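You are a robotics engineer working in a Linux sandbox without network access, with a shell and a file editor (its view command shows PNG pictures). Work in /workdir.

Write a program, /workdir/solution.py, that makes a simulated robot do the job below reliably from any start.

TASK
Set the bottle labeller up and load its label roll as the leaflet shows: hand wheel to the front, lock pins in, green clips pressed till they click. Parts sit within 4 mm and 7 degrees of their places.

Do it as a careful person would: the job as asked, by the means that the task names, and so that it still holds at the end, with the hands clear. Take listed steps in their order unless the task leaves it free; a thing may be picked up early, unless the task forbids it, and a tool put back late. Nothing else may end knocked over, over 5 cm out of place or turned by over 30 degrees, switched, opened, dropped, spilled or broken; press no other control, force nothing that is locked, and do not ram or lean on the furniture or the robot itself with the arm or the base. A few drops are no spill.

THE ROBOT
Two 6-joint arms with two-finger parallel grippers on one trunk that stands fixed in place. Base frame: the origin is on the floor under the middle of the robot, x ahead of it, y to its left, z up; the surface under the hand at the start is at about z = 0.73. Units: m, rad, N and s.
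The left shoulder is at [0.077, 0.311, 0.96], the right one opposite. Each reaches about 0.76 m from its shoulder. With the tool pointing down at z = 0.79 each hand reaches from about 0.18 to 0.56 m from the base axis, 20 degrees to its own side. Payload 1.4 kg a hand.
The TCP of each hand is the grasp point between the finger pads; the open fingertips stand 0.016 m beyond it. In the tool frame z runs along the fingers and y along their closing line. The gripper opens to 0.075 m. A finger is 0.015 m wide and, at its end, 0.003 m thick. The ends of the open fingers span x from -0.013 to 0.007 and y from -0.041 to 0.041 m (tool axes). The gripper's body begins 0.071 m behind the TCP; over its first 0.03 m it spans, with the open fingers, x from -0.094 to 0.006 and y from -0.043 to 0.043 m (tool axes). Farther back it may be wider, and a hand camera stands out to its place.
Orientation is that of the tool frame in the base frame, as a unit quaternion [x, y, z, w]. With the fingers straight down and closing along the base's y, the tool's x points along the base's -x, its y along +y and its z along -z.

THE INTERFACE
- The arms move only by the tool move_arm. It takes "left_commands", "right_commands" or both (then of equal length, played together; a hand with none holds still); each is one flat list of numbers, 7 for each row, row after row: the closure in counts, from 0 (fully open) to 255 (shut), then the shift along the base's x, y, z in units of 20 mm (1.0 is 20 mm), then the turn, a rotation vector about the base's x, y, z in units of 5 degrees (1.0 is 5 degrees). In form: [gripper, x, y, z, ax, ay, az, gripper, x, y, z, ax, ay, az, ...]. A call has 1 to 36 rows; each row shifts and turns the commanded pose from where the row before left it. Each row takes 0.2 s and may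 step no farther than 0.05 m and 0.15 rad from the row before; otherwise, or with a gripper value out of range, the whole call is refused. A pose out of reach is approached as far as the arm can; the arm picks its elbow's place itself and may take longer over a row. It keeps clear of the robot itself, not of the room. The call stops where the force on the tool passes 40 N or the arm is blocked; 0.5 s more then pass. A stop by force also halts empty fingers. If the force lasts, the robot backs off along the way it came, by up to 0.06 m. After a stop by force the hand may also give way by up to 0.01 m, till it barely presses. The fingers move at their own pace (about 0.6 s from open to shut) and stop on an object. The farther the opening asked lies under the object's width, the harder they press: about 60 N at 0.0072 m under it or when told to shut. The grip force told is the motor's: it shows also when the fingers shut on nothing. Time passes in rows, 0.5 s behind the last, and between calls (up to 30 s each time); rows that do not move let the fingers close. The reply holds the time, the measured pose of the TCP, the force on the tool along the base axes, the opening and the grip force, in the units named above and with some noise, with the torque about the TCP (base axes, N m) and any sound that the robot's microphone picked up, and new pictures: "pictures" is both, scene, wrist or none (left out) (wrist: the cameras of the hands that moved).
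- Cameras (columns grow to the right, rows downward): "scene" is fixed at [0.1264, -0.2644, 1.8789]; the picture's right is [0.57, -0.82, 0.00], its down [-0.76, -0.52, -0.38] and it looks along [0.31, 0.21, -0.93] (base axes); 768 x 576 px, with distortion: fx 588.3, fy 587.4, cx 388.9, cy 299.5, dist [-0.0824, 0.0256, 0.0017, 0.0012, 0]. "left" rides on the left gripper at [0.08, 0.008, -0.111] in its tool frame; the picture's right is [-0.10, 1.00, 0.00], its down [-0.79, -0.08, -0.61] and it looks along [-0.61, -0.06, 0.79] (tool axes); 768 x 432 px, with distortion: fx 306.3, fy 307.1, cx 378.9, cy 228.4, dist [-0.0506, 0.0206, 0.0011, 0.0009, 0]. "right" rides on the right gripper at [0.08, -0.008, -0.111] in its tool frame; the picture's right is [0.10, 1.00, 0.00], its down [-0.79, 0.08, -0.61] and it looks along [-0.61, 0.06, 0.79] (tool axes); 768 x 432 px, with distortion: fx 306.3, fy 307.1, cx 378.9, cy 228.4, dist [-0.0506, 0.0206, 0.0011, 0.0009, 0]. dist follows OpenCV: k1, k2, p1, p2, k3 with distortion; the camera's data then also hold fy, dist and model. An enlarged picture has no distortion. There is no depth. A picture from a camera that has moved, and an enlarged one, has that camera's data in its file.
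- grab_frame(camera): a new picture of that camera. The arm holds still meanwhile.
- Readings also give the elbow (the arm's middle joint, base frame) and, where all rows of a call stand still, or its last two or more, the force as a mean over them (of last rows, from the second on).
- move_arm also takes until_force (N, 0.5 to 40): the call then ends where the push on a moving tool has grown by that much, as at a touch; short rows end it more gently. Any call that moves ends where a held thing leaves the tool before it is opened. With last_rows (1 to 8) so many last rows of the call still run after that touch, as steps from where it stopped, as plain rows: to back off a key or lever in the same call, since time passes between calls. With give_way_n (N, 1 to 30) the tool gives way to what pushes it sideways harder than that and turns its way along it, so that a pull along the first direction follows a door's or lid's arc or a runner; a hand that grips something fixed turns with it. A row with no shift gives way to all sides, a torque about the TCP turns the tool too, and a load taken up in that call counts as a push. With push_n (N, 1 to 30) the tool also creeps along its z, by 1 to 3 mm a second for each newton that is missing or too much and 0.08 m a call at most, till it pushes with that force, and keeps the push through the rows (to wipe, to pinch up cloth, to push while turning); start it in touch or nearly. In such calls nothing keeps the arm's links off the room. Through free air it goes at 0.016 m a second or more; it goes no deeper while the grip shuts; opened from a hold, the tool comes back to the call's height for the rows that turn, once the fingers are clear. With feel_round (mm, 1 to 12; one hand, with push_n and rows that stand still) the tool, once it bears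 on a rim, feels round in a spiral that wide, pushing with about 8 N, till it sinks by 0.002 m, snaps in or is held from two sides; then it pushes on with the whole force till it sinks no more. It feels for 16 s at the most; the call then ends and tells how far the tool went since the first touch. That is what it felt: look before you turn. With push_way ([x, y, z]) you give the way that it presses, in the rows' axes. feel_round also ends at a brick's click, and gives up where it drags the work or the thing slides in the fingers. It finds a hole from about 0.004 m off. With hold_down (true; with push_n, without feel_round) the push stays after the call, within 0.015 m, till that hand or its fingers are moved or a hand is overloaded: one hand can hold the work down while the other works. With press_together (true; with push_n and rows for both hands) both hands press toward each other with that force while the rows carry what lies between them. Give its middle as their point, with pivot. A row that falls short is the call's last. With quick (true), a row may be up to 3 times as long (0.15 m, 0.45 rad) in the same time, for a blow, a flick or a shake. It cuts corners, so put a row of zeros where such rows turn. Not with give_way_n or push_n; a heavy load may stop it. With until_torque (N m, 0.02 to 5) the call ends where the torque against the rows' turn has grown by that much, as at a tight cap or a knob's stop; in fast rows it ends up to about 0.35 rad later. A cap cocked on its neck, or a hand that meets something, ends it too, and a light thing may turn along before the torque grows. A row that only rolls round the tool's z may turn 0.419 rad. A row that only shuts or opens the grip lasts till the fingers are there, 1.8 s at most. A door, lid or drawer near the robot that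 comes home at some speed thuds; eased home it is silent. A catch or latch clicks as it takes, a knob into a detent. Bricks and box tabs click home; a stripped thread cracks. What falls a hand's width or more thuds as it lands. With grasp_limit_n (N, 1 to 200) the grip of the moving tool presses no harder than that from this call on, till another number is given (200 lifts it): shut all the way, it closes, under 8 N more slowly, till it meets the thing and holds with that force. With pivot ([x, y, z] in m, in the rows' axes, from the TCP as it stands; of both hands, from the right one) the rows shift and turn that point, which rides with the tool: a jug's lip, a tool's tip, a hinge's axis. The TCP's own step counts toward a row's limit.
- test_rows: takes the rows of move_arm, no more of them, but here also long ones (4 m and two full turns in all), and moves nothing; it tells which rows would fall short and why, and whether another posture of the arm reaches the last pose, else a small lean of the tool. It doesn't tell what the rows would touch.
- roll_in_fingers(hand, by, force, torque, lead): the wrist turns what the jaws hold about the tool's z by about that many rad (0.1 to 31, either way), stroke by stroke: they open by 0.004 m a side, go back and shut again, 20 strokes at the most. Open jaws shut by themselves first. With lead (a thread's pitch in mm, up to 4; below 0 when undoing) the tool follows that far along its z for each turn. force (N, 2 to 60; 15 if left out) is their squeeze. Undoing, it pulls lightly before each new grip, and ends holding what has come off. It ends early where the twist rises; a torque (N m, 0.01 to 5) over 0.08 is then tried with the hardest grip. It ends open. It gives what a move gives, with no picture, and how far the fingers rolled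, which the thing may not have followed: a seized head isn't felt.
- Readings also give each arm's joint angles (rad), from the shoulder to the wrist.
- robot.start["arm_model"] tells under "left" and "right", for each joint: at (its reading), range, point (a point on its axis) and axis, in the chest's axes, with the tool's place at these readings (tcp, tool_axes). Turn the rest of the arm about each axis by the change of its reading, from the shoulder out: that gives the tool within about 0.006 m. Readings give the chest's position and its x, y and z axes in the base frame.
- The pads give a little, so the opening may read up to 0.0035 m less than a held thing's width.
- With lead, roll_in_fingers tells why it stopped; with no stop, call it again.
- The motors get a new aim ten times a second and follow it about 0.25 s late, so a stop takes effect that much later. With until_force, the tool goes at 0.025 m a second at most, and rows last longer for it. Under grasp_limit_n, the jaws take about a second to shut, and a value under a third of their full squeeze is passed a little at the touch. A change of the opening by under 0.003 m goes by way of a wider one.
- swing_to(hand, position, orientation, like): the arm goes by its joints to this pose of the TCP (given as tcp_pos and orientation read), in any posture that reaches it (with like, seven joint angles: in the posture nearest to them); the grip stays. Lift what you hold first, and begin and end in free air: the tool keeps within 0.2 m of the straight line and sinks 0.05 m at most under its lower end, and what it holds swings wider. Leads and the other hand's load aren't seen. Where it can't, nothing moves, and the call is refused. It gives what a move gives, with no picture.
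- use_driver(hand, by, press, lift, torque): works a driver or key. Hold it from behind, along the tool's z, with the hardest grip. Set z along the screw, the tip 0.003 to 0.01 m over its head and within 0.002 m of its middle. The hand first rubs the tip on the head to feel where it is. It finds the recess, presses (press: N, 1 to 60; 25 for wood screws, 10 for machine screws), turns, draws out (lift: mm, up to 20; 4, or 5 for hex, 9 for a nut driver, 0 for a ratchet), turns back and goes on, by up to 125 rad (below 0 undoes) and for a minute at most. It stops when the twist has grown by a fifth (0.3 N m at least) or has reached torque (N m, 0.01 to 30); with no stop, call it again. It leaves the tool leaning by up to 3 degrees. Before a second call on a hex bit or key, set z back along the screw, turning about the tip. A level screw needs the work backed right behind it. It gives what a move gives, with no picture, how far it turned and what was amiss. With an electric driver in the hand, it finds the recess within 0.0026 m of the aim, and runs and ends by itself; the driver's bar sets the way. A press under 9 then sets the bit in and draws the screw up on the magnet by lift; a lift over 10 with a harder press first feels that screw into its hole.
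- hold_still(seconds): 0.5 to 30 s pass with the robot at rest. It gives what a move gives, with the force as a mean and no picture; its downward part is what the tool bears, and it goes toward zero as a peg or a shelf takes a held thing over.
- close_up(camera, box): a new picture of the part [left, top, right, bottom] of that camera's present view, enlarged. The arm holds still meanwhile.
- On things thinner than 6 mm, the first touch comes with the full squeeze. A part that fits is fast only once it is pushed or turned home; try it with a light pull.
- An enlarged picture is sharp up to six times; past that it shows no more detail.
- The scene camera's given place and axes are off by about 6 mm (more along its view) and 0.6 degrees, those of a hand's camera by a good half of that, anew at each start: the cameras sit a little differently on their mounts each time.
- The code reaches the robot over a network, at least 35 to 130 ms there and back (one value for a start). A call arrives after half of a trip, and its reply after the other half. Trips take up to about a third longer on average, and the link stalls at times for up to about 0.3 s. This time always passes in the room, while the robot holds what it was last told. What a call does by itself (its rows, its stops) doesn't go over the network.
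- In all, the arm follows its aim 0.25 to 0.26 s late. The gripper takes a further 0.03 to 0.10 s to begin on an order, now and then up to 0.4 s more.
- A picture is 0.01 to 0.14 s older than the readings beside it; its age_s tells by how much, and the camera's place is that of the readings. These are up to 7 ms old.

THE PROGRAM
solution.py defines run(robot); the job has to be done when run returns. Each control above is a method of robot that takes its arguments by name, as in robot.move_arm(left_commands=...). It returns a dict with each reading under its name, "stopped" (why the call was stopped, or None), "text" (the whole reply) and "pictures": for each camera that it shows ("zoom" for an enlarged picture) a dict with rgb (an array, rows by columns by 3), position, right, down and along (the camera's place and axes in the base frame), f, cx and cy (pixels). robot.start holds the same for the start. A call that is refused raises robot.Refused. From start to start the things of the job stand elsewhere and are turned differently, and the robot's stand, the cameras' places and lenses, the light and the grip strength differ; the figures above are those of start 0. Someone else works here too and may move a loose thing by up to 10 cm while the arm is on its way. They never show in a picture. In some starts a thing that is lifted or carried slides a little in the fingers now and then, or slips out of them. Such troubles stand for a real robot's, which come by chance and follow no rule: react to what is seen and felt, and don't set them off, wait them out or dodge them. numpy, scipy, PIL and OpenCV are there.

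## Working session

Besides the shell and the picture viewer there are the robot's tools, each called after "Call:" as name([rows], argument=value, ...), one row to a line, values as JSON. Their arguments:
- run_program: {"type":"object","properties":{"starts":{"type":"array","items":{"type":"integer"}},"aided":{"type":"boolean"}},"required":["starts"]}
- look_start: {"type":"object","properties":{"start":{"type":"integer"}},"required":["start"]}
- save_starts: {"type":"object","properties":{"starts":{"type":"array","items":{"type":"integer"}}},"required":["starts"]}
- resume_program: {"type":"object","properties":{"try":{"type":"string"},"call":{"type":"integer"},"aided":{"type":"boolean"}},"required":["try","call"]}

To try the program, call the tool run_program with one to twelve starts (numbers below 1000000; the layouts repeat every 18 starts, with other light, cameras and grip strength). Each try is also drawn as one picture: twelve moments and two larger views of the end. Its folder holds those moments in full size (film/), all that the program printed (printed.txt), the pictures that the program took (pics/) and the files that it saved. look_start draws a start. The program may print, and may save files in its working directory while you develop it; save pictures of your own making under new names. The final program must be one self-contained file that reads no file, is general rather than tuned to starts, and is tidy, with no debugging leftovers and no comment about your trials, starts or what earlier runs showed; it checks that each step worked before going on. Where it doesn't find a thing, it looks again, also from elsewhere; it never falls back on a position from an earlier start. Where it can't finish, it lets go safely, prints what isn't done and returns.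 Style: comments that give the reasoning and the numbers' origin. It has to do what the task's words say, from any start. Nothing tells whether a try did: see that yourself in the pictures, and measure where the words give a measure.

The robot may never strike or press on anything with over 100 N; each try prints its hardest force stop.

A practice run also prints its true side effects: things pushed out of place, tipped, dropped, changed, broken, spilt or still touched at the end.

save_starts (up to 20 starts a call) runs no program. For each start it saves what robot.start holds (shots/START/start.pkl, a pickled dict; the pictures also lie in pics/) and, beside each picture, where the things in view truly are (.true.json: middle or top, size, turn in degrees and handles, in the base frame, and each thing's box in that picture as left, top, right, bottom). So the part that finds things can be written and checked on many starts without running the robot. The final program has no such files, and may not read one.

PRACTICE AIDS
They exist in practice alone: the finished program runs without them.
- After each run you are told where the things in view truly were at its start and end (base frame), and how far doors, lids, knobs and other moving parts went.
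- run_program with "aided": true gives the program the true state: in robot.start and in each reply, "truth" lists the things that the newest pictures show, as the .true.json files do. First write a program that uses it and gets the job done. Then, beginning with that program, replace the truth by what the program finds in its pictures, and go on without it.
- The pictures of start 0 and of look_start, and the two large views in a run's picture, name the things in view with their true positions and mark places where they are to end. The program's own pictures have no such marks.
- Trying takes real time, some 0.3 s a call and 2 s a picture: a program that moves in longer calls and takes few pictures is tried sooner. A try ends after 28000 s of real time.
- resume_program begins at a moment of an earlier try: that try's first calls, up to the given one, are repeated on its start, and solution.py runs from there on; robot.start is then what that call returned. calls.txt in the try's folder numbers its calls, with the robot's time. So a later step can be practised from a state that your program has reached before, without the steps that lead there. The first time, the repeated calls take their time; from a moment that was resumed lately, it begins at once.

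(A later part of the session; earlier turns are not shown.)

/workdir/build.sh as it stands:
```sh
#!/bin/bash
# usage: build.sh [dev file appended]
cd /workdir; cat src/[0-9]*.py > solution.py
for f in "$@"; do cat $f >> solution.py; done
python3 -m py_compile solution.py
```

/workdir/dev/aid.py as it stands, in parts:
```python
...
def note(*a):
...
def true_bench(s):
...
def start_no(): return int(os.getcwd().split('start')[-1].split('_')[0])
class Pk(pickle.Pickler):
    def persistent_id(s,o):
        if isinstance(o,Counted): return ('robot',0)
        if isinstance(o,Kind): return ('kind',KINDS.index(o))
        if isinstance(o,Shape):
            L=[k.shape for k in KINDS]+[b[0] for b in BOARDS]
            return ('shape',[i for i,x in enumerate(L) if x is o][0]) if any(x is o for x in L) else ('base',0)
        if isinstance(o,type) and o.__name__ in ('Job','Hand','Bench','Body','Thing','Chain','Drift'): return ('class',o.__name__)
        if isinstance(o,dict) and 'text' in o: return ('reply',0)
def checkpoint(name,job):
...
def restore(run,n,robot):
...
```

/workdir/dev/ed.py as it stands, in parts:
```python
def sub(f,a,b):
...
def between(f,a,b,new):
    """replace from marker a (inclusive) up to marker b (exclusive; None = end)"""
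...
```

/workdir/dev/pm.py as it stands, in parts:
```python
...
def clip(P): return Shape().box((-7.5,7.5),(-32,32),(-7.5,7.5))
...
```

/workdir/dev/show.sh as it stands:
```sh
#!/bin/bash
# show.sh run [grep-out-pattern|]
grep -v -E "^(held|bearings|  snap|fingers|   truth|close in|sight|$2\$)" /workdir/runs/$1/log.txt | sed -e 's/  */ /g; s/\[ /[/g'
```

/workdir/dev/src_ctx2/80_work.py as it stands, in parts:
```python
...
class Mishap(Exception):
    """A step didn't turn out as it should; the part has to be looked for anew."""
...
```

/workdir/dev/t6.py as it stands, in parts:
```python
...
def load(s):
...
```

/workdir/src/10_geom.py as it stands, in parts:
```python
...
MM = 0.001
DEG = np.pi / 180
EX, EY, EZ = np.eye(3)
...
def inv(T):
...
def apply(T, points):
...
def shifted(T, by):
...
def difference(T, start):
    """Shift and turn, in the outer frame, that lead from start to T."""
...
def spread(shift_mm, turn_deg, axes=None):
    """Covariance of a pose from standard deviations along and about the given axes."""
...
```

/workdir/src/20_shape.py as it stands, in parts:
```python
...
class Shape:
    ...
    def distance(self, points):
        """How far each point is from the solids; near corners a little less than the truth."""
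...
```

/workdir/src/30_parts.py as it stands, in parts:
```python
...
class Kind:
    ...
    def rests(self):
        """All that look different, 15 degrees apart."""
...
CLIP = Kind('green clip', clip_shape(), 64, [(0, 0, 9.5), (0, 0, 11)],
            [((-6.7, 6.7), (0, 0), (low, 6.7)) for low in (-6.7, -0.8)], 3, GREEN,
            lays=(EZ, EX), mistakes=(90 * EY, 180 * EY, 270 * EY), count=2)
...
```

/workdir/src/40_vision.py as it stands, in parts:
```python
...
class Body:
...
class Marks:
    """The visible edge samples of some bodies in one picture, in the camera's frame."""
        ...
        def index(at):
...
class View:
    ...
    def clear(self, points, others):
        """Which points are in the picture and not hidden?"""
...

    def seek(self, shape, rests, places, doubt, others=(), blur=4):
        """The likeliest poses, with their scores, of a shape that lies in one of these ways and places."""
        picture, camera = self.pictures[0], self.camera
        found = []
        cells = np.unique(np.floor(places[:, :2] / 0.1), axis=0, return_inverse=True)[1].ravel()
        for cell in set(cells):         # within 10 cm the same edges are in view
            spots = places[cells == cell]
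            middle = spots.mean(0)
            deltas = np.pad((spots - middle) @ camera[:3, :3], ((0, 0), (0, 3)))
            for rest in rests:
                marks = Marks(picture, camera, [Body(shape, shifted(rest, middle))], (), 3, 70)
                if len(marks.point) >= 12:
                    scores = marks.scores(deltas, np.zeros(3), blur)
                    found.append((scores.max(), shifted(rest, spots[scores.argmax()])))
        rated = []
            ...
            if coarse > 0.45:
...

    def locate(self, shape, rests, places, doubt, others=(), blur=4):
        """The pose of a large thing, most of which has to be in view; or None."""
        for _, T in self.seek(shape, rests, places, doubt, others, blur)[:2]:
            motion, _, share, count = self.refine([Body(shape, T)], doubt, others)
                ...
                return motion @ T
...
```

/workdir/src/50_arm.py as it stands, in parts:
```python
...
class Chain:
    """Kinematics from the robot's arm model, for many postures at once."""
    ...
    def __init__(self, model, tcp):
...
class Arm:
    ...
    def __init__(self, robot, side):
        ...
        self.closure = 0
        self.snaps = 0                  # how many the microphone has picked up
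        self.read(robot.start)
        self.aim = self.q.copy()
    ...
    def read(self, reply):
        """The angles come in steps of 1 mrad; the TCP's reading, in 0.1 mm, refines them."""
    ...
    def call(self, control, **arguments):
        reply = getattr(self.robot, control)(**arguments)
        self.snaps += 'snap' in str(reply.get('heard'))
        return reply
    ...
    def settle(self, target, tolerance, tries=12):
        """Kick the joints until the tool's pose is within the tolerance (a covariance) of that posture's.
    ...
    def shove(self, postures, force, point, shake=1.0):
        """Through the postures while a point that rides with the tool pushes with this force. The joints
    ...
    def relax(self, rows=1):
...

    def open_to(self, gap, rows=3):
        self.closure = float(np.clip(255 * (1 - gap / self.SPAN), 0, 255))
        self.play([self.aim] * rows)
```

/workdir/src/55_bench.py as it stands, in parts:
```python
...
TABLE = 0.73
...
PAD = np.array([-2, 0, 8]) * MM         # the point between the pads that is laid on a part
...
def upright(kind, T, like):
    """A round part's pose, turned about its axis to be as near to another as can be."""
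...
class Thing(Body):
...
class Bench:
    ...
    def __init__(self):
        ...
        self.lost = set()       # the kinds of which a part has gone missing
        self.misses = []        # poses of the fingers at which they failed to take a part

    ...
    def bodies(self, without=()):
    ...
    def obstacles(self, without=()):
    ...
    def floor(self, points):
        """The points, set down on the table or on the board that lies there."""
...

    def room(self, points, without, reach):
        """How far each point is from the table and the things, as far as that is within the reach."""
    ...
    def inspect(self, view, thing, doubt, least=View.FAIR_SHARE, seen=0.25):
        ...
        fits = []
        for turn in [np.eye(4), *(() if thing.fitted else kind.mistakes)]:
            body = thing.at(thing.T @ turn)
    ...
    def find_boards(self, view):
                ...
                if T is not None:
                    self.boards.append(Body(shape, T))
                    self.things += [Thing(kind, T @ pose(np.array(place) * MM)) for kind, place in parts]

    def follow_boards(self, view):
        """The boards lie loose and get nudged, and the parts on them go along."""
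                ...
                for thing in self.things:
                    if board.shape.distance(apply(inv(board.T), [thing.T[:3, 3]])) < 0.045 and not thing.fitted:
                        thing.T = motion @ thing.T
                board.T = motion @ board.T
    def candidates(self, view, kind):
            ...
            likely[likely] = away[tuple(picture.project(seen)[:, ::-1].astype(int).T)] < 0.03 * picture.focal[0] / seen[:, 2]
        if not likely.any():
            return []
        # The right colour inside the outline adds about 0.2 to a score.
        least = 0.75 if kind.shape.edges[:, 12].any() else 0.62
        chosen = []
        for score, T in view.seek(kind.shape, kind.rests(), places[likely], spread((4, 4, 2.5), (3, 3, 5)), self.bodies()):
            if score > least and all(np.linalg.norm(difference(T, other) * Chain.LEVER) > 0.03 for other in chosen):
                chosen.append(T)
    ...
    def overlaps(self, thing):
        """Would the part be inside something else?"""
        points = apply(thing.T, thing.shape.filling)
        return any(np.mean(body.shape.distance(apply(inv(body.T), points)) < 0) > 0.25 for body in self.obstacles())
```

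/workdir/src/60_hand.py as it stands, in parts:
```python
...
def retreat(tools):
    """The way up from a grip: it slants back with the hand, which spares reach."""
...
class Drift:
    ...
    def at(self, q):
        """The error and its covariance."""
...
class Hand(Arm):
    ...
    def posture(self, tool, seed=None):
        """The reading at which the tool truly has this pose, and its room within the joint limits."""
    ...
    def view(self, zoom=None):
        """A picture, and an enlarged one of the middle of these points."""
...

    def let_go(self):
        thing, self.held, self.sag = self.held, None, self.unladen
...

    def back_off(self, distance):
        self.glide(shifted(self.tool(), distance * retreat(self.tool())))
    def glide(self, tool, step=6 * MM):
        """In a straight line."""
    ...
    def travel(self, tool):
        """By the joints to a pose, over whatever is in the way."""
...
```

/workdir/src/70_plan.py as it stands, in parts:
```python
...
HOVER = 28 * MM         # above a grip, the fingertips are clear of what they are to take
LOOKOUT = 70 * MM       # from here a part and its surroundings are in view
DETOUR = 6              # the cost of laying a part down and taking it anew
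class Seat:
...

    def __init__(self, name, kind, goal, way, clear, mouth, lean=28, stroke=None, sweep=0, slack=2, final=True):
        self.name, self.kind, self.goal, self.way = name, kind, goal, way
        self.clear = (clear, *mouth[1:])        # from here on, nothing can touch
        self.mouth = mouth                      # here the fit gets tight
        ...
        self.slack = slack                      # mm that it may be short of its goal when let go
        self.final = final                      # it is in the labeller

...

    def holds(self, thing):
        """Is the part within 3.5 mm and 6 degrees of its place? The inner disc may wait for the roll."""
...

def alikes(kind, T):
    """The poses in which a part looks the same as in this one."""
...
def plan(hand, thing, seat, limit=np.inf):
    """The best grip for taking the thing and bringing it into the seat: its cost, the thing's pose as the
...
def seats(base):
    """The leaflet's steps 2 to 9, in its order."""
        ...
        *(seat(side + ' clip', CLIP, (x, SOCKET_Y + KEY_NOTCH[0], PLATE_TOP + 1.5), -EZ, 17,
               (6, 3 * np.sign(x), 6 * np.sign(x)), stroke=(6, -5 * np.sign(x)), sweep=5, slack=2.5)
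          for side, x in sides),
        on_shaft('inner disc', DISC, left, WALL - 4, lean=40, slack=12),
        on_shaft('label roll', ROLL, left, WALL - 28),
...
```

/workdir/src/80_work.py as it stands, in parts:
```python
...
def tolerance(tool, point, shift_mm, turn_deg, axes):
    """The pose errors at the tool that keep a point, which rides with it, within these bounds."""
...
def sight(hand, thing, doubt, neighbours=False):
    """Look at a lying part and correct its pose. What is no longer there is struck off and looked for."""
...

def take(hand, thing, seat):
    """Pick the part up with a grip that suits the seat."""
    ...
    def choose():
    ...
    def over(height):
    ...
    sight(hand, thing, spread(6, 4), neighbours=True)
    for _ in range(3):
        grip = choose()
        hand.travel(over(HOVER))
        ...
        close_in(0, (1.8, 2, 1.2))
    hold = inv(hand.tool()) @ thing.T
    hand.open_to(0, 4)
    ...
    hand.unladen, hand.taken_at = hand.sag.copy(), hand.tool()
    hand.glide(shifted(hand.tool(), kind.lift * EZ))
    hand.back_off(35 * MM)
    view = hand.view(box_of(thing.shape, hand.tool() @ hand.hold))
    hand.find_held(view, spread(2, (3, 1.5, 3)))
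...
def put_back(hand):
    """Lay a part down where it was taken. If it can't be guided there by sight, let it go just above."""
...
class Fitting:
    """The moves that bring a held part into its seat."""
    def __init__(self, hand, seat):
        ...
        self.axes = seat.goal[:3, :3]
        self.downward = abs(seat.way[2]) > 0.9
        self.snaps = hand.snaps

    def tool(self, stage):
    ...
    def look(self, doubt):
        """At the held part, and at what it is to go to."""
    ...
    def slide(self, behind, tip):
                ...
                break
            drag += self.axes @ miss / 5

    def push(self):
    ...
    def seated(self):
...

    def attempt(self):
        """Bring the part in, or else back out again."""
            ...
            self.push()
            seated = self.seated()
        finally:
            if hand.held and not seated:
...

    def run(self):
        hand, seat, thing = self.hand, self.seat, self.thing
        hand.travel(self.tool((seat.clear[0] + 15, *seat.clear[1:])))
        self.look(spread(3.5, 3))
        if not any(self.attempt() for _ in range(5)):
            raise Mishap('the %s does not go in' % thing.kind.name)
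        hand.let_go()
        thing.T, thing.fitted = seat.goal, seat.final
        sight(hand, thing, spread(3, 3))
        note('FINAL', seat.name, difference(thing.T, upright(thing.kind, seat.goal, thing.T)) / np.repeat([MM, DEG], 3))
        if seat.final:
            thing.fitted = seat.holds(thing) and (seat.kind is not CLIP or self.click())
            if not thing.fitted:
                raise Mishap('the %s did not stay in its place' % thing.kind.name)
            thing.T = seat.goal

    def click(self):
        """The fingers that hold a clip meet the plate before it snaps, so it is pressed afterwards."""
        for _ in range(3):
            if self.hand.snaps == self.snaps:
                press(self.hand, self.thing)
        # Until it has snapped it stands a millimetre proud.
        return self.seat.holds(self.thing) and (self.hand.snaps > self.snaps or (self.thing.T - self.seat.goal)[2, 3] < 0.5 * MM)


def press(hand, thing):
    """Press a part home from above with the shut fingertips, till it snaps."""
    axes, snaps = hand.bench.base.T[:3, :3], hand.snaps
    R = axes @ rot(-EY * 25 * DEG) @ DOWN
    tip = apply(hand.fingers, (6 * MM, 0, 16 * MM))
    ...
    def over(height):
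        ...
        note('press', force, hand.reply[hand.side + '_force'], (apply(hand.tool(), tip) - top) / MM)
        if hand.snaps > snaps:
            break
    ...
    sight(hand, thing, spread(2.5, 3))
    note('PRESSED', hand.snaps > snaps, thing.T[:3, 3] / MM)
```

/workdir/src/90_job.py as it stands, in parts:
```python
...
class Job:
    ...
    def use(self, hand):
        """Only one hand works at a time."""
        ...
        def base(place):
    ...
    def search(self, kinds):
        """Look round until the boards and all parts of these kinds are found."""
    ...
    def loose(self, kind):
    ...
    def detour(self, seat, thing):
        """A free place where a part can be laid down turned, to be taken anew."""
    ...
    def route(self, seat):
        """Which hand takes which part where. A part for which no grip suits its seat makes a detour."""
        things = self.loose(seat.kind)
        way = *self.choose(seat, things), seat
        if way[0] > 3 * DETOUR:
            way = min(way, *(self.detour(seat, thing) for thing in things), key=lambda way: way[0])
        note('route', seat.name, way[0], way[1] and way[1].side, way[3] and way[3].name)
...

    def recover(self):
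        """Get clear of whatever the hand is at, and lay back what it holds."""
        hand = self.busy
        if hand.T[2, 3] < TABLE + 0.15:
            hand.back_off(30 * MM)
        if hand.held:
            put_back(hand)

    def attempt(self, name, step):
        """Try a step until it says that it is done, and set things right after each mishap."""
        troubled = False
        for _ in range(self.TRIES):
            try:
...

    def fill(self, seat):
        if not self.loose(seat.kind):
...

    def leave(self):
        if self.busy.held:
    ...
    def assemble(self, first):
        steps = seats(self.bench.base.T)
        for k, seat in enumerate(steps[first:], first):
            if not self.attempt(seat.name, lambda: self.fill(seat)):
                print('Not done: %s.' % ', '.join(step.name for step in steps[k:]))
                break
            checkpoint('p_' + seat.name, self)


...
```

```bash
cd /workdir; cp -r src dev/src_ctx6; PYTHONPATH=dev python3 - <<'E'
from ed import *
# --- seats
sub('src/70_plan.py','''    def __init__(self, name, kind, goal, way, clear, mouth, lean=28, stroke=None, sweep=0, slack=2, final=True):
        self.name, self.kind, self.goal, self.way = name, kind, goal, way
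''','''    def __init__(self, name, kind, goal, way, clear, mouth, lean=28, stroke=None, sweep=0, slack=2, play=(0, 0),
                 final=True):
        self.name, self.kind, self.goal, self.way = name, kind, goal, way
        self.downward = way[2] < -0.9           # else it goes onto a shaft
''')
sub('src/70_plan.py','''        self.final = final  ''','''        self.play = np.array(play) * MM         # from where to where behind its goal it is in its place
        self.final = final  ''')
between('src/70_plan.py','    def holds(self, thing):','def alikes','''    def contains(self, T):
        """Is a part in this pose past the mouth?"""
        offset = (T - self.goal)[:3, 3]
        return -offset @ self.way < self.mouth[0] * MM and np.linalg.norm(np.cross(offset, self.way)) < 6 * MM

    def threads(self, T):
        """Is it on the shaft, so that it can't be lifted?"""
        return not self.downward and self.contains(T)

    def holds(self, thing):
        """Is the part within 3.5 mm and 6 degrees of its place?"""
        offset = difference(thing.T, upright(self.kind, self.goal, thing.T))
        offset[:3] -= np.clip(offset[:3] @ self.goal[:3, 0], *self.play) * self.goal[:3, 0]
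        return bool(np.linalg.norm(offset[:3]) < 3.5 * MM and np.linalg.norm(offset[3:]) < 6 * DEG)


''')
sub('src/70_plan.py','stroke=(6, -5 * np.sign(x)), sweep=5, slack=2.5)','stroke=(6, -7 * np.sign(x)), sweep=7, slack=2.5, play=(-2, 2))')
sub('src/70_plan.py','lean=40, slack=12),','lean=40, slack=12, play=(-12, 0)),')
# --- hand
between('src/60_hand.py','    def let_go(self):','    def back_off','''    def let_go(self, clearance=3 * MM):
        thing, self.held, self.sag = self.held, None, self.unladen
        self.closure = self.closure_for(thing.kind.width + 2 * clearance)
        self.relax(3)
        self.back_off(40 * MM)

''')
sub('src/50_arm.py','''    def open_to(self, gap, rows=3):
        self.closure = float(np.clip(255 * (1 - gap / self.SPAN), 0, 255))
''','''    def closure_for(self, gap):
        return float(np.clip(255 * (1 - gap / self.SPAN), 0, 255))

    def open_to(self, gap, rows=3):
        self.closure = self.closure_for(gap)
''')
# --- bench
sub('src/55_bench.py','''        self.misses = [] ''','''        self.seat = None        # the one that is being filled
        self.misses = [] ''')
sub('src/55_bench.py','''                    self.boards.append(Body(shape, T))
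''','''                    self.boards.append(Body(shape, T))
                    # What lies on it was taken to lie on the table, and so farther away: it is looked for again.
                    self.things = [thing for thing in self.things if not self.lies_on(thing, self.boards[-1])]
''')
sub('src/55_bench.py','''                    if board.shape.distance(apply(inv(board.T), [thing.T[:3, 3]])) < 0.045 and not thing.fitted:
''','''                    if self.lies_on(thing, board):
''')
sub('src/55_bench.py','''    def room(self, points, without, reach):''','''    @staticmethod
    def lies_on(thing, board):
        return not thing.fitted and (np.abs(apply(inv(board.T), thing.T[:3, 3])) < board.shape.half)[:2].all()

    def room(self, points, without, reach):''')
sub('src/55_bench.py','''        if not likely.any():
            return []
        # The right colour inside the outline adds about 0.2 to a score.
        least = 0.75 if kind.shape.edges[:, 12].any() else 0.62
        chosen = []
        for score, T in view.seek(kind.shape, kind.rests(), places[likely], spread((4, 4, 2.5), (3, 3, 5)), self.bodies()):
''','''        doubt = spread((4, 4, 2.5), (3, 3, 5))
        guesses = view.seek(kind.shape, kind.rests(), places[likely])
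        if self.seat and self.seat.kind is kind:
            guesses += [self.seat.at(short) for short in np.arange(0, self.seat.mouth[0], 10)]
        # The right colour inside the outline adds about 0.2 to a score.
        least = 0.75 if kind.shape.edges[:, 12].any() else 0.62
        chosen = []
        for score, T in view.rank(kind.shape, guesses, doubt, self.bodies()):
''')
sub('src/55_bench.py','''        """Would the part be inside something else?"""
        points = apply(thing.T, thing.shape.filling)
        return any(np.mean(body.shape.distance(apply(inv(body.T), points)) < 0) > 0.25 for body in self.obstacles())
''','''        """Would the part be inside something else? The shapes have no bores, so a shaft doesn't count."""
        points = apply(thing.T, thing.shape.filling)
        others = self.obstacles([self.base] if self.seat and self.seat.threads(thing.T) else [])
        return any(np.mean(body.shape.distance(apply(inv(body.T), points)) < 0) > 0.25 for body in others)
''')
# --- vision
between('src/40_vision.py','    def seek(self','    def locate','''    def seek(self, shape, rests, places, blur=4):
        """The ten likeliest rough poses of a shape that lies in one of these ways and places."""
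        picture, camera = self.pictures[0], self.camera
        found = []
        cells = np.unique(np.floor(places[:, :2] / 0.1), axis=0, return_inverse=True)[1].ravel()
        for cell in set(cells):         # within 10 cm the same edges are in view
            spots = places[cells == cell]
            middle = spots.mean(0)
            deltas = np.pad((spots - middle) @ camera[:3, :3], ((0, 0), (0, 3)))
            for rest in rests:
                marks = Marks(picture, camera, [Body(shape, shifted(rest, middle))], (), 3, 70)
                if len(marks.point) >= 12:
                    scores = marks.scores(deltas, np.zeros(3), blur)
                    found.append((scores.max(), shifted(rest, spots[scores.argmax()])))
        return [T for score, T in sorted(found, key=lambda row: -row[0])[:10] if score > 0.45]

    def rank(self, shape, guesses, doubt, others):
        """The scores and poses that a search from each guess leads to, the best first."""
        found = [(*self.search([Body(shape, T)], doubt, others), T) for T in guesses]
        return sorted(((score, motion @ T) for motion, score, T in found), key=lambda row: -row[0])

''')
sub('src/40_vision.py','self.seek(shape, rests, places, doubt, others, blur)[:2]','self.rank(shape, self.seek(shape, rests, places, blur), doubt, others)[:2]')
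# --- work
between('src/80_work.py','def take(hand, thing, seat):','    hold = inv(hand.tool()) @ thing.T','''def over(hand, thing, grip, height):
    """The tool's pose so far back from a grip."""
    tool = thing.T @ grip @ inv(hand.fingers)
    return shifted(tool, height * retreat(tool))


def approach(hand, thing, seat):
    """Bring the open fingers over the part, for a grip that suits the seat. Returns that grip."""
    kind = thing.kind

    def go(height):
        cost, T, grip = plan(hand, thing, seat)
        if not np.isfinite(cost):
            raise Mishap('the %s lies so that it can\\'t be taken for its place' % kind.name)
        note('plan', cost, np.arctan2(grip[0, 2], -grip[2, 2]) / DEG)
        thing.T = T
        hand.travel(over(hand, thing, grip, height))
        return grip

    hand.closure = hand.closure_for(kind.width + 2 * kind.clearance)
    go(LOOKOUT)
    sight(hand, thing, spread(6, 4), neighbours=True)
    for _ in range(3):
        grip = go(HOVER)
        sight(hand, thing, spread(2.5, 2))
        if np.linalg.norm(difference(hand.tool(), over(hand, thing, grip, HOVER)) * Chain.LEVER) < 0.02:
            return grip
    raise Mishap('the %s looks different each time' % kind.name)


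def take(hand, thing, grip):
    """Grip the part and lift it, unless it is on its shaft already."""
    kind = thing.kind

    def close_in(height, bounds):
        tool = over(hand, thing, grip, height)
        hand.glide(tool)
        done = hand.settle(hand.posture(tool, hand.q)[0], tolerance(tool, apply(tool, PAD), bounds, 1, thing.T[:3, :3]))
        note('close in', done, difference(hand.tool(), tool) / np.repeat([MM, DEG], 3))
        miss = np.linalg.norm(apply(hand.tool(), PAD) - apply(tool, PAD))
        if miss > 7 * MM:
            raise Mishap('the fingers did not get round the %s' % kind.name)
        return miss

    hand.bench.misses.append(thing.T @ grip)        # unless it succeeds
    close_in(HOVER, (3, 1.2, 6))
    if close_in(0, (1.8, 1.2, 1.2)) > 2.3 * MM:
        # A finger may have landed on a holder beside the part. Less open, it slips in between.
        hand.open_to(kind.width + 2 * MM)
        close_in(0, (1.8, 2, 1.2))
''')
sub('src/80_work.py','''    hand.glide(shifted(hand.tool(), kind.lift * EZ))
    hand.back_off(35 * MM)
''','''    if not hand.bench.seat.threads(thing.T):
        hand.glide(shifted(hand.tool(), kind.lift * EZ))
        hand.back_off(35 * MM)
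''')
sub('src/80_work.py','''        self.downward = abs(seat.way[2]) > 0.9
        self.snaps = hand.snaps
''','')
s=open('src/80_work.py').read().replace('self.downward','self.seat.downward'); open('src/80_work.py','w').write(s)
sub('src/80_work.py','''        for _ in range(3):
            self.shove((max(level - 2, 0), behind, tip), 0.5, 8, drag)''','''        for _ in range(5):
            self.shove((max(level - 2, 0), behind, tip), 0.5, 8, drag)''')
sub('src/80_work.py','drag += self.axes @ miss / 5','drag += self.axes @ np.clip(miss / 4, -1.5, 1.5)')
sub('src/80_work.py','''            seated = self.seated()
''','''            seated = hand.snapped or self.seated()
''')
between('src/80_work.py','    def run(self):','def press(','''    def run(self):
        hand, seat, thing = self.hand, self.seat, self.thing
        if seat.threads(hand.tool() @ hand.hold):
            self.push()
        else:
            hand.travel(self.tool((seat.clear[0] + 15, *seat.clear[1:])))
            self.look(spread(3.5, 3))
            if not any(self.attempt() for _ in range(5)):
                raise Mishap('the %s does not go in' % thing.kind.name)
        # On a shaft a part slides easily, so the fingers must not brush it as they leave.
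        hand.let_go(3 * MM if seat.downward else thing.kind.clearance)
        thing.T = seat.goal
        sight(hand, thing, spread(3, 3))
        note('FINAL', seat.name, difference(thing.T, upright(thing.kind, seat.goal, thing.T)) / np.repeat([MM, DEG], 3))


def confirm(hand, thing, seat):
    """Check that a part sits in its place. The fingers that hold a clip meet the plate before it snaps, so it
    is pressed afterwards; until it has snapped it stands a millimetre proud."""
    for _ in range(3 if thing.kind is CLIP else 0):
        if seat.holds(thing) and not hand.snapped:
            press(hand, thing)
    proud = thing.kind is CLIP and (thing.T - seat.goal)[2, 3] > 0.5 * MM
    if not hand.snapped and (proud or not seat.holds(thing)):
        raise Mishap('the %s did not stay in its place' % thing.kind.name)
    thing.T, thing.fitted = seat.goal, True


''')
sub('src/80_work.py','axes, snaps = hand.bench.base.T[:3, :3], hand.snaps','axes = hand.bench.base.T[:3, :3]')
sub('src/80_work.py','if hand.snaps > snaps:','if hand.snapped:')
sub('src/80_work.py',"note('PRESSED', hand.snaps > snaps,","note('PRESSED', hand.snapped,")
s=open('src/80_work.py').read(); i=s.index('def press('); s=s[:i]+s[i:].replace('over(','above('); open('src/80_work.py','w').write(s)
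sub('src/50_arm.py','''        self.snaps = 0                  # how many the microphone has picked up
''','''        self.snapped = False            # the microphone has picked up a clip's snap
''')
sub('src/50_arm.py',"self.snaps += 'snap' in str(reply.get('heard'))","self.snapped |= 'snap' in str(reply.get('heard'))")
sub('src/55_bench.py','''*(() if thing.fitted else kind.mistakes)]:''','''*(() if thing.fitted or self.seat and self.seat.contains(thing.T) else kind.mistakes)]:''')
# --- job
sub('src/90_job.py','''        if way[0] > 3 * DETOUR:
''','''        if way[0] > 3 * DETOUR and not any(seat.threads(thing.T) for thing in things):
''')
sub('src/90_job.py','''        things = self.loose(seat.kind)
        way =''','''        things = self.loose(seat.kind)
        things = [thing for thing in things if seat.contains(thing.T)] or things
        way =''')
between('src/90_job.py','    def recover(self):','    def attempt','''    def recover(self):
        """Get clear of whatever the hand is at, and lay back what it holds."""
        hand = self.busy
        if hand.held and self.bench.seat.threads(hand.tool() @ hand.hold):
            hand.held.T = hand.tool() @ hand.hold
            hand.let_go(hand.held.kind.clearance)
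        elif hand.T[2, 3] < TABLE + 0.15:
            hand.back_off(30 * MM)
        if hand.held:
            put_back(hand)

''')
between('src/90_job.py','    def fill(self, seat):','    def leave','''    def bring(self, hand, thing, place):
        self.use(hand)
        grip = approach(hand, thing, place)
        if not place.holds(thing):
            take(hand, thing, grip)
            checkpoint('t_' + place.name, self)
            Fitting(hand, place).run()

    def make_way(self, seat, later):
        """What lies close to the labeller may be out of reach once the seat is filled. It is moved first."""
        bench, goals = self.bench, {step.kind: step for step in later[::-1] if step.kind is not seat.kind}
        for thing in list(bench.things):
            if thing.kind in goals and not thing.fitted and np.linalg.norm((thing.T - seat.goal)[:3, 3]) < 0.2:
                goal = goals[thing.kind]
                bench.things.append(Thing(seat.kind, seat.goal))
                then = self.choose(goal, [thing])[0]
                bench.things.pop()
                note('make way', seat.name, thing.kind.name, then)
                if then > DETOUR and then > self.choose(goal, [thing])[0] + DETOUR / 2:
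                    cost, *way = self.detour(goal, thing)
                    if np.isfinite(cost):
                        self.bring(*way)
        return True

    def fill(self, seat):
        if not self.loose(seat.kind):
            self.search([seat.kind])
        if not self.loose(seat.kind):
            raise Mishap('the %s was not found' % seat.kind.name)
        hand, thing, place = self.route(seat)
        self.bring(hand, thing, place)
        if place is seat:
            confirm(hand, thing, seat)
        return place is seat

''')
sub('src/90_job.py','''        for k, seat in enumerate(steps[first:], first):
''','''        for k, seat in enumerate(steps[first:], first):
            self.bench.seat = seat
            for hand in self.hands:
                hand.snapped = False
            self.attempt('making way', lambda: self.make_way(seat, steps[k + 1:]))
''')
E
cat > dev/t1.py <<'E'
from lib import *
class R: pass
for s in map(int,sys.argv[1:]):
    r=R(); r.start=pickle.load(open(f'../shots/{s}/start.pkl','rb')); j=Job(r); tb=true_bench(s); b=j.bench; b.base,b.boards,b.things=tb.base,tb.boards,tb.things
    out=[]; t=time.time(); tm=0
    def bring(h,th,pl): out.append('[MOVE %s %s %s]'%(th.kind.name,h.side,pl.goal[:3,3])); th.T=pl.goal
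    j.bring=bring; S=seats(b.base.T)
    for k,seat in enumerate(S):
        b.seat=seat; t0=time.time(); j.make_way(seat,S[k+1:]); tm+=time.time()-t0
        t0=time.time(); h,th,pl=j.route(seat)
        if pl is not seat:
            out.append('[shift %s %.0fs]'%(h.side,time.time()-t0)); th.T=pl.goal; h,th,pl=j.route(seat)
        j.busy=h
        c,T,G=plan(h,th,seat)
        out.append('%s:%s'%(h.side[0]+seat.name.split()[-1][:2],'%.1f'%c))
        th.T=seat.goal; th.fitted=True
    print(s,' '.join(out),'%.0fs way %.0fs'%(time.time()-t,tm),flush=True)
E
./build.sh dev/aid.py dev/full.py; cd dev; (python3 t1.py 0 1 2 3 4 5 6 7 8 > /tmp/a.txt 2>&1 &  python3 t1.py 9 10 11 12 13 14 15 16 17 > /tmp/b.txt 2>&1; wait); cat /tmp/a.txt /tmp/b.txt
```

```text
0 rpl:0.0 rpl:0.0 rro:0.0 rro:0.0 rpl:0.0 rcl:1.1 rcl:0.9 ldi:1.1 lro:0.3 lsp:1.0 ldi:0.0 lpi:0.0 lpi:0.0 15s way 7s
1 rpl:0.0 rpl:0.0 rro:0.0 [MOVE green clip right [ 0.4 -0.   0.7]] rro:0.1 rpl:0.0 rcl:0.3 rcl:0.9 ldi:0.4 lro:0.0 lsp:0.0 ldi:0.0 lpi:0.0 lpi:0.0 36s way 31s
2 rpl:0.0 rpl:0.0 rro:0.4 rro:5.4 rpl:0.0 rcl:1.2 rcl:1.0 ldi:0.6 lro:0.0 lsp:0.0 ldi:0.0 lpi:0.0 lpi:0.0 18s way 5s
3 rpl:0.0 rpl:0.2 rro:1.4 rro:0.0 rpl:0.0 rcl:0.1 rcl:0.6 ldi:0.2 lro:0.0 rsp:0.0 ldi:0.0 lpi:0.1 lpi:1.7 21s way 4s
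4 rpl:0.0 rpl:0.0 rro:0.0 rro:0.0 rpl:0.0 rcl:1.1 rcl:0.9 ldi:0.2 lro:0.0 lsp:2.2 ldi:0.0 lpi:0.0 lpi:0.0 10s way 4s
5 rpl:0.0 rpl:0.2 rro:0.0 rro:0.0 rpl:0.0 rcl:0.1 rcl:1.0 ldi:0.2 lro:0.0 lsp:6.9 ldi:0.0 lpi:0.1 lpi:1.7 20s way 2s
6 rpl:0.0 rpl:0.0 rro:0.0 rro:9.2 rpl:0.0 rcl:1.2 rcl:1.0 ldi:0.7 lro:0.0 lsp:2.3 ldi:0.5 lpi:0.0 lpi:0.0 21s way 6s
7 rpl:0.0 rpl:0.0 rro:0.0 rro:0.0 rpl:0.0 rcl:1.1 rcl:0.9 ldi:0.7 lro:0.0 lsp:3.0 ldi:0.0 lpi:0.0 lpi:0.0 12s way 5s
8 rpl:0.2 rpl:0.0 rro:0.0 rro:0.0 rpl:0.0 rcl:1.6 rcl:0.9 ldi:0.4 lro:0.0 lsp:1.5 ldi:0.0 lpi:0.0 lpi:0.0 13s way 6s
9 rpl:0.2 rpl:0.0 rro:0.0 rro:0.0 rpl:0.0 rcl:1.6 rcl:0.1 ldi:0.2 lro:0.0 lsp:1.1 ldi:0.0 lpi:0.0 lpi:0.0 15s way 8s
10 rpl:0.0 rpl:0.0 rro:0.0 [MOVE green clip right [ 0.4 -0.   0.7]] rro:0.0 rpl:0.0 rcl:0.3 rcl:0.5 ldi:0.2 lro:0.0 lsp:0.1 ldi:0.0 lpi:0.0 lpi:0.0 37s way 32s
11 rpl:0.0 rpl:0.0 rro:0.0 [MOVE green clip right [ 0.4 -0.   0.7]] rro:4.2 rpl:0.0 rcl:0.3 rcl:0.9 ldi:0.6 lro:0.0 lsp:0.1 ldi:0.0 lpi:0.0 lpi:0.0 35s way 27s
12 rpl:0.0 rpl:0.0 rro:1.8 rro:0.3 rpl:0.0 rcl:0.9 rcl:0.9 ldi:0.2 lro:0.0 lsp:0.2 ldi:0.0 lpi:0.0 lpi:0.3 11s way 3s
13 rpl:0.0 rpl:0.1 rro:0.0 [shift right 8s] rro:0.3 rpl:0.0 rcl:1.0 rcl:1.0 ldi:0.6 lro:0.0 lsp:1.3 ldi:0.0 lpi:0.1 lpi:1.7 27s way 4s
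14 rpl:0.0 rpl:0.0 rro:0.0 rro:0.0 rpl:0.0 rcl:1.2 rcl:1.6 ldi:0.2 lro:0.0 lsp:3.1 ldi:0.1 lpi:0.0 lpi:0.0 18s way 9s
15 rpl:0.0 rpl:0.1 rro:1.1 rro:0.0 rpl:0.0 rcl:1.7 rcl:0.3 ldi:0.2 lro:0.0 lsp:0.2 ldi:0.0 lpi:0.0 lpi:0.3 17s way 8s
16 rpl:0.0 rpl:0.0 rro:1.6 rro:0.2 rpl:0.0 rcl:0.3 rcl:0.9 ldi:0.2 lro:0.0 lsp:0.1 ldi:0.0 lpi:0.0 lpi:0.0 11s way 5s
17 rpl:0.0 rpl:0.6 rro:0.0 rro:0.0 rpl:0.0 rcl:0.1 rcl:1.0 ldi:0.6 lro:0.0 lsp:1.4 ldi:0.0 lpi:0.1 lpi:1.7 17s way 2s
```

```bash
cd /workdir; grep -h -B0 "HEARD" runs/0[23]*/log.txt | sort | uniq -c; awk '/^route/{r=$2" "$3} /HEARD .snap/{print r}' runs/0[23]*/log.txt | sort | uniq -c; ls runs/031_start101/cp_* runs/031_start109/cp_* | tr '\n' ' ' | sed 's/runs.031_start//g'; echo; grep checkpoint runs/031_start101/log.txt | grep -E "clip|peel"; grep checkpoint runs/031_start105/log.txt | grep -E "clip|peel"
cat > dev/res.py <<'E'
# resume: RES=(run, call, first step, last step)
def resume(robot,run,call,first,last):
    j=restore(run,call,robot); b=j.bench; S=seats(b.base.T); b.seat=S[first]
    for h in j.hands: h.snapped=False
    h=j.busy
    if h.held:
        th=h.held
        def go():
            if h.held is th: Fitting(h,S[first]).run(); confirm(h,th,S[first]); return True
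            return j.fill(S[first])
        j.attempt(S[first].name,go); checkpoint('p_'+S[first].name,j); first+=1
    global seats_all
    for k in range(first,last+1):
        b.seat=S[k]
        for h in j.hands: h.snapped=False
        j.attempt('way',lambda:j.make_way(S[k],S[k+1:]))
        if not j.attempt(S[k].name,lambda:j.fill(S[k])): print('FAILED',S[k].name); break
        checkpoint('p_'+S[k].name,j)
E
cat > dev/r.sh <<'E'
#!/bin/bash
# r.sh run call first last [extra dev file]
cd /workdir; printf '@guarded\ndef run(robot): resume(robot,"%s",%s,%s,%s)\n' $1 $2 $3 $4 > /tmp/r.py; ./build.sh dev/aid.py dev/res.py $5 /tmp/r.py
E
chmod +x dev/r.sh; dev/r.sh 031_start109 314 5 5
```

```text
     73 --
     63 HEARD 'snap'
     11 HEARD 'thud'
      1 HEARD 'thud, thud'
     29 front clip
     34 rear clip
101/cp_1019.pkl 101/cp_111.pkl 101/cp_137.pkl 101/cp_161.pkl 101/cp_211.pkl 101/cp_227.pkl 101/cp_274.pkl 101/cp_288.pkl 101/cp_355.pkl 101/cp_387.pkl 101/cp_47.pkl 101/cp_582.pkl 101/cp_625.pkl 101/cp_64.pkl 101/cp_664.pkl 101/cp_689.pkl 101/cp_734.pkl 101/cp_749.pkl 101/cp_776.pkl 101/cp_791.pkl 101/cp_821.pkl 101/cp_837.pkl 101/cp_867.pkl 101/cp_884.pkl 101/cp_908.pkl 101/cp_91.pkl 101/cp_924.pkl 101/cp_959.pkl 101/cp_978.pkl 109/cp_1159.pkl 109/cp_1176.pkl 109/cp_1180.pkl 109/cp_1184.pkl 109/cp_1188.pkl 109/cp_1192.pkl 109/cp_1196.pkl 109/cp_120.pkl 109/cp_1200.pkl 109/cp_1204.pkl 109/cp_1208.pkl 109/cp_136.pkl 109/cp_177.pkl 109/cp_198.pkl 109/cp_248.pkl 109/cp_262.pkl 109/cp_298.pkl 109/cp_31.pkl 109/cp_314.pkl 109/cp_48.pkl 109/cp_630.pkl 109/cp_667.pkl 109/cp_77.pkl 109/cp_954.pkl 109/cp_96.pkl 109/cp_995.pkl 
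== checkpoint t_peel_plate call 288 t 450.90 cpu 152 23:00:23
== checkpoint p_peel_plate call 355 t 523.60 cpu 164 23:02:53
== checkpoint t_rear_clip call 387 t 566.90 cpu 173 23:04:11
== checkpoint m_rear_clip call 582 t 836.60 cpu 202 23:15:50
== checkpoint t_rear_clip call 625 t 888.90 cpu 216 23:17:56
== checkpoint p_rear_clip call 664 t 934.90 cpu 225 23:19:55
== checkpoint t_front_clip call 689 t 967.10 cpu 231 23:20:54
== checkpoint p_front_clip call 734 t 1020.80 cpu 243 23:23:17
== checkpoint t_peel_plate call 261 t 382.80 cpu 129 22:58:56
== checkpoint p_peel_plate call 328 t 454.00 cpu 140 23:01:23
== checkpoint t_rear_clip call 359 t 495.90 cpu 149 23:02:34
== checkpoint p_rear_clip call 430 t 579.40 cpu 162 23:05:32
== checkpoint t_front_clip call 446 t 602.10 cpu 167 23:06:09
== checkpoint p_front_clip call 493 t 662.00 cpu 176 23:08:32
```

Call:
resume_program(try="031_start109", call=314, aided=true)

```text
start 109: the program ran to its end; ended at 539 s after 71 calls; force stops 0; side effects: none; picture: runs/032_start109/film.png
truly, at the start (base frame, m): yellow guide disc middle [0.389, 0.324, 0.772], turned -87.0 degrees; yellow guide disc middle [0.469, 0.327, 0.772], turned -87.0 degrees; label roll middle [0.489, 0.235, 0.767], turned -153.0 degrees; blue take-up spool middle [0.34, 0.108, 0.75], turned 167.0 degrees; red lock pin middle [0.578, 0.357, 0.77], turned -87.0 degrees; red lock pin middle [0.58, 0.302, 0.77], turned -87.0 degrees; side plate middle [0.55, -0.38, 0.765], turned -90.0 degrees; side plate middle [0.608, -0.38, 0.765], turned -90.0 degrees; orange drive roller middle [0.48, -0.45, 0.752], turned 155.0 degrees; black roller middle [0.351, -0.05, 0.744], turned 19.0 degrees; white peel plate middle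 [0.43, -0.273, 0.756], turned -90.0 degrees; green axle clip middle [0.55, -0.277, 0.745], turned -90.0 degrees; green axle clip middle [0.614, -0.247, 0.745], turned 59.0 degrees; labeller base middle [0.52, -0.025, 0.782], turned -90.0 degrees; reel board middle [0.496, 0.278, 0.748], turned -87.0 degrees; roller board middle [0.49, -0.345, 0.74], turned -90.0 degrees
truly, at the end (base frame, m): yellow guide disc middle [0.389, 0.324, 0.772], turned -87.0 degrees; yellow guide disc middle [0.469, 0.327, 0.772], turned -87.0 degrees; label roll middle [0.489, 0.235, 0.767], turned -153.0 degrees; blue take-up spool middle [0.34, 0.108, 0.75], turned 167.0 degrees; red lock pin middle [0.578, 0.357, 0.77], turned -87.0 degrees; red lock pin middle [0.58, 0.302, 0.77], turned -87.0 degrees; side plate middle [0.576, -0.12, 0.768], turned -90.0 degrees; side plate middle [0.464, -0.12, 0.767], turned -90.0 degrees; orange drive roller middle [0.512, -0.149, 0.781], turned -90.0 degrees; black roller middle [0.52, -0.108, 0.781], turned -90.0 degrees; white peel plate middle [0.52, -0.075, 0.781], turned -90.0 degrees; green axle clip middle [0.575, -0.128, 0.797], turned -90.0 degrees; green axle clip middle [0.614, -0.247, 0.745], turned 58.0 degrees; labeller base middle [0.52, -0.025, 0.782], turned -90.0 degrees; roller board middle [0.49, -0.345, 0.74], turned -90.0 degrees; shirt basket middle [0.805, 0.03, 0.77], turned -90.0 degrees
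CRASH
```

```bash
cd /workdir; dev/show.sh 032_start109 "ways|" | cut -c1-120 | tail -50
```

```text
line up [5.3 1.6 19.3 0. 5.8 -0.7]
line up [4.3 0.6 9.1 -0.7 6.7 -0.5]
line up [4.3 1.7 9.3 -0.4 6.8 -0.4]
engaged [3.1 1.4 5.1 -0.6 7.2 -0.5]
shoved 3 -7 6 0.5 [0.5 1.6 6.4 0.4 4.3 0.2]
shoved 3 -7 6 0.5 [-1.4 1. 5.6 0.1 4.8 0.2]
shoved 3 -7 6 0.5 [-3.2 1. 4.8 -0.3 5.1 0.5]
shoved 3 -7 6 0.5 [-6.6 -0.2 3.5 -0.3 6. -0.1]
shoved 0 0 0 1.5 [0.5 0.5 2.3 -0.2 -0.1 -0.3]
shoved 0 0 0 3.0 [0.6 -2.5 1.4 -0.4 0.1 -0.3]
shoved -2 0 0 4.0 [-0.6 0.6 1.2 -0.5 0.1 0.1]
seen [2.4 -0.8 1.7 0.1 -1.6 0.4]
FINAL rear clip [2.5 -0.7 0.7 0.5 0.4 0.4]
press 1.50 [-5.7, -2.0, 3.4] [-1.7 -0.8 3.3]
HEARD 'snap'
press 4 [-4.2, -1.7, 7.2] [-3.6 -1.5 1.8]
PRESSED True [577.1 -130.3 796. ]
== checkpoint p_rear_clip call 385 t 538.70 cpu 15 00:28:47
Traceback (most recent call last):
 File "solution.py", line 2139, in g
 try: f(robot)
 ~^^^^^^^
 File "solution.py", line 2173, in run
 def run(robot): resume(robot,"031_start109",314,5,5)
 ~~~~~~^^^^^^^^^^^^^^^^^^^^^^^^^^^^^^
 File "solution.py", line 2164, in resume
 j.attempt(S[first].name,go); checkpoint('p_'+S[first].name,j); first+=1
 ~~~~~~~~~~^^^^^^^^^^^^^^^^^^^^^^
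 File "solution.py", line 2129, in checkpoint
 Pk(open(f'cp_{robot.n}.pkl','wb')).dump(job)
 ~~~~~~~~~~~~~~~~~~~~~~~~~~~~~~~~~~~~~~~^^^^^
_pickle.PicklingError: Can't pickle <class '<run_path>.Seat'>: import of module '<run_path>' failed
```

```bash
cd /workdir; sed -i "s/'Chain','Drift')/'Chain','Drift','Seat')/" dev/aid.py
cat >> dev/res.py <<'E'
RES={101:('031_start101',387,5,6),105:('031_start105',359,5,6),107:('031_start107',637,9,9)}
E
cat > /tmp/r.py <<'E'
@guarded
def run(robot): resume(robot,*RES[start_no()])
E
./build.sh dev/aid.py dev/res.py /tmp/r.py
```

```text
(no output)
```

Call:
resume_program(try="031_start101", call=387, aided=true)

```text
start 101: the program ran to its end; ended at 737 s after 152 calls; force stops 0; side effects: none; picture: runs/033_start101/film.png
truly, at the start (base frame, m): yellow guide disc middle [0.386, 0.367, 0.772], turned -88.0 degrees; yellow guide disc middle [0.466, 0.369, 0.772], turned -88.0 degrees; label roll middle [0.468, 0.256, 0.766], turned 88.0 degrees; blue take-up spool middle [0.37, 0.083, 0.75], turned 93.0 degrees; red lock pin middle [0.575, 0.397, 0.77], turned -88.0 degrees; red lock pin middle [0.576, 0.342, 0.77], turned -88.0 degrees; side plate middle [0.55, -0.38, 0.765], turned -90.0 degrees; side plate middle [0.608, -0.38, 0.765], turned -90.0 degrees; orange drive roller middle [0.345, -0.406, 0.752], turned 0.0 degrees; black roller middle [0.516, -0.498, 0.744], turned 96.0 degrees; white peel plate middle [0.43, -0.273, 0.756], turned -90.0 degrees; green axle clip middle [0.539, -0.262, 0.745], turned -127.0 degrees; green axle clip middle [0.608, -0.277, 0.745], turned -90.0 degrees; pink cleaning cloth middle [0.43, 0.573, 0.755]; reel board middle [0.492, 0.319, 0.748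], turned -88.0 degrees; roller board middle [0.49, -0.345, 0.74], turned -90.0 degrees
truly, at the end (base frame, m): yellow guide disc middle [0.386, 0.367, 0.772], turned -88.0 degrees; yellow guide disc middle [0.466, 0.369, 0.772], turned -88.0 degrees; label roll middle [0.468, 0.256, 0.766], turned 88.0 degrees; blue take-up spool middle [0.37, 0.083, 0.75], turned 93.0 degrees; red lock pin middle [0.575, 0.397, 0.77], turned -88.0 degrees; red lock pin middle [0.576, 0.342, 0.77], turned -88.0 degrees; side plate middle [0.576, -0.12, 0.767], turned -90.0 degrees; side plate middle [0.464, -0.12, 0.767], turned -90.0 degrees; orange drive roller middle [0.512, -0.148, 0.781], turned -90.0 degrees; black roller middle [0.519, -0.108, 0.781], turned 90.0 degrees; white peel plate middle [0.52, -0.075, 0.781], turned -91.0 degrees; green axle clip middle [0.464, -0.128, 0.797], turned -90.0 degrees; green axle clip middle [0.576, -0.128, 0.797], turned -90.0 degrees; labeller base middle [0.52, -0.025, 0.782], turned -90.0 degrees; roller board middle [0.49, -0.345, 0.74], turned -90.0 degrees; pink cleaning cloth middle [0.43, 0.573, 0.755]
```

Call:
resume_program(try="031_start107", call=637, aided=true)

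```text
start 107: the program ran to its end; ended at 976 s after 123 calls; force stops 0; side effects: none; picture: runs/034_start107/film.png
truly, at the start (base frame, m): yellow guide disc middle [0.384, 0.225, 0.772], turned -92.0 degrees; yellow guide disc middle [0.464, 0.222, 0.772], turned -92.0 degrees; label roll middle [0.434, 0.119, 0.766], turned 97.0 degrees; blue take-up spool middle [0.558, 0.323, 0.75], turned 82.0 degrees; red lock pin middle [0.575, 0.243, 0.77], turned -92.0 degrees; red lock pin middle [0.573, 0.188, 0.77], turned -92.0 degrees; side plate middle [0.572, -0.482, 0.765], turned -86.0 degrees; side plate middle [0.63, -0.478, 0.765], turned -86.0 degrees; orange drive roller middle [0.411, -0.596, 0.751], turned -44.0 degrees; black roller middle [0.45, -0.447, 0.76], turned -86.0 degrees; white peel plate middle [0.445, -0.384, 0.756], turned -86.0 degrees; green axle clip middle [0.584, -0.374, 0.745], turned -107.0 degrees; green axle clip middle [0.623, -0.375, 0.745], turned -86.0 degrees; pink cleaning cloth middle [0.43, 0.473, 0.755]; washing tray middle [0.52, 0.47, 0.742], turned -90.0 degrees; reel board middle [0.487, 0.171, 0.748], turned -92.0 degrees
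truly, at the end (base frame, m): yellow guide disc middle [0.544, -0.007, 0.814], turned -90.0 degrees; yellow guide disc middle [0.464, 0.222, 0.772], turned -92.0 degrees; label roll middle [0.52, -0.007, 0.814], turned 90.0 degrees; blue take-up spool middle [0.52, -0.09, 0.814], turned 90.0 degrees; red lock pin middle [0.575, 0.243, 0.77], turned -92.0 degrees; red lock pin middle [0.573, 0.188, 0.77], turned -92.0 degrees; side plate middle [0.576, -0.22, 0.767], turned -90.0 degrees; side plate middle [0.464, -0.22, 0.767], turned -90.0 degrees; orange drive roller middle [0.513, -0.248, 0.781], turned -90.0 degrees; black roller middle [0.52, -0.208, 0.781], turned -91.0 degrees; white peel plate middle [0.528, -0.175, 0.788], turned -91.0 degrees; green axle clip middle [0.652, -0.231, 0.737], turned -123.0 degrees; green axle clip middle [0.464, -0.228, 0.797], turned -90.0 degrees; labeller base middle [0.52, -0.125, 0.782], turned -90.0 degrees; pink cleaning cloth middle [0.43, 0.473, 0.755]; reel board middle [0.487, 0.171, 0.748], turned -92.0 degrees
spool: the spool did not stay in its place
```

```bash
cd /workdir; for r in 033_start101 034_start107; do dev/show.sh $r "ways|" | cut -c1-120 | tail -60; done
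```

```text
line up [2. 0.4 12.7 -0.4 3. -0.1]
line up [4.2 -1.6 9.4 -0.1 4. 0.1]
line up [3.9 0.4 9.7 0.7 4.1 -0.1]
engaged [2. 0.3 3.2 0.5 4.7 -0. ]
shoved 1 -7 6 0.5 [-1.9 1.7 6.2 0.3 4.7 0. ]
shoved 1 -7 6 0.5 [-3.4 1.2 2.9 0.4 5.1 0.1]
shoved 1 -7 6 0.5 [-5.4 1.2 1. 0.2 5.5 0.1]
shoved 0 0 0 1.5 [0.7 1.6 2.9 -0. -0.3 0.1]
shoved 0 0 0 3.0 [-0. -1. -0.5 0.2 0.2 -0.1]
shoved -2 0 0 4.0 [-1.3 2.3 -0.9 -0. 0.2 0.4]
seen [0.4 -0.4 1.9 -0.1 3. -0.1]
FINAL rear clip [0.6 -0.6 1.2 0.4 -1.3 0.9]
HEARD 'snap'
press 1.50 [3.1, 0.4, 4.3] [-0.5 2.3 -1.6]
PRESSED True [575.9 -124.5 795.7]
== checkpoint p_rear_clip call 459 t 644.10 cpu 13 00:44:54
route front clip 0.31 right front clip
plan 0.31 20.00
plan 0.31 20.00
gap 62.90 50.10
== checkpoint t_front_clip call 474 t 667.20 cpu 21 00:45:31
line up [3.6 2.1 19.5 1.2 -8.6 0.2]
line up [2.3 1.8 15.1 -0. -7. 0.1]
line up [-2.8 1.2 12.1 -0.1 -5.5 0.4]
line up [-2.6 1.2 10.9 0. -5.5 0. ]
engaged [-3.4 0.5 3.4 -0.3 -4.9 0.1]
shoved 1 7 -6 0.5 [0.8 -1.3 0.2 -0.5 -5.1 0.4]
shoved -2 0 0 4.0 [-0.7 0.1 -2. -0. 0. 0.3]
seen [1.5 0.1 0.6 0.1 -1.2 0.6]
FINAL front clip [0.2 0.1 1.3 0.5 0.2 0.6]
HEARD 'snap'
press 1.50 [-2.2, -1.1, 5.1] [-3.8 -0.4 -1.6]
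PRESSED True [461.2 -123.4 796.5]
== checkpoint p_front_clip call 539 t 737.20 cpu 35 00:48:24
line up [-93.6 1.5 -2.1 0. -1.9 -0.5]
line up [-84.6 8.2 -10.1 -0. 0.3 0.1]
line up [-78.7 4.4 -4.8 -0. -0.8 0.5]
line up [-80.6 4.6 -4.2 -0. -1.6 0.3]
shoved 72 0 0 1.5 [-74.6 7.7 -5.4 0. -0.4 -0.3]
shoved 50 0 0 1.5 [-74.2 9.7 -13.2 0. 2.5 -1.7]
shoved 66 0 0 3.0 [-74.2 14.1 -18.7 0. 1.5 -0.7]
seen [-80.6 19.4 -27.3 0. 1.4 -1.3]
line up [-88.7 8.8 -13.1 0. -0.2 -0.2]
line up [-81.4 -0.9 0. -0. -0.4 -0. ]
shoved 73 0 0 1.5 [-66.5 1.3 0.3 -0. -1.4 0.7]
shoved 41 0 0 1.5 [-35.1 0.9 0.4 -0. -2. 1.2]
shoved 10 0 0 1.5 [-4.2 0.1 1.9 -0. -2. 0.8]
shoved 0 0 0 1.5 [1.4 -0.3 2.3 -0. -1.7 0.4]
shoved -2 0 0 2.0 [1.9 0.4 2.5 -0. -1.4 0.4]
seen [-1.1 0.8 -0.5 -0. -0.3 0.2]
FINAL spool [-11.2 0.3 -0.4 -0. -0.8 -0.5]
MISHAP spool the spool did not stay in its place
== checkpoint m_spool call 729 t 930.50 cpu 10 01:03:38
route spool 0.53 right spool
plan 0.03 30.00
plan 0.03 30.00
gap 31.20 55.10
== checkpoint t_spool call 752 t 965.90 cpu 13 01:04:05
shoved 5 0 0 1.5 [-1.1 0.3 0.3 0. -1.1 -0.4]
shoved 0 0 0 1.5 [-0.7 -0.3 0.6 0. -0.3 -0.1]
shoved -2 0 0 2.0 [-0.2 -0.6 0.3 0. -0. 0.1]
FINAL spool [0.3 0.1 -1.6 -0. -0.4 0.1]
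== checkpoint p_spool call 760 t 975.50 cpu 14 01:04:18
```

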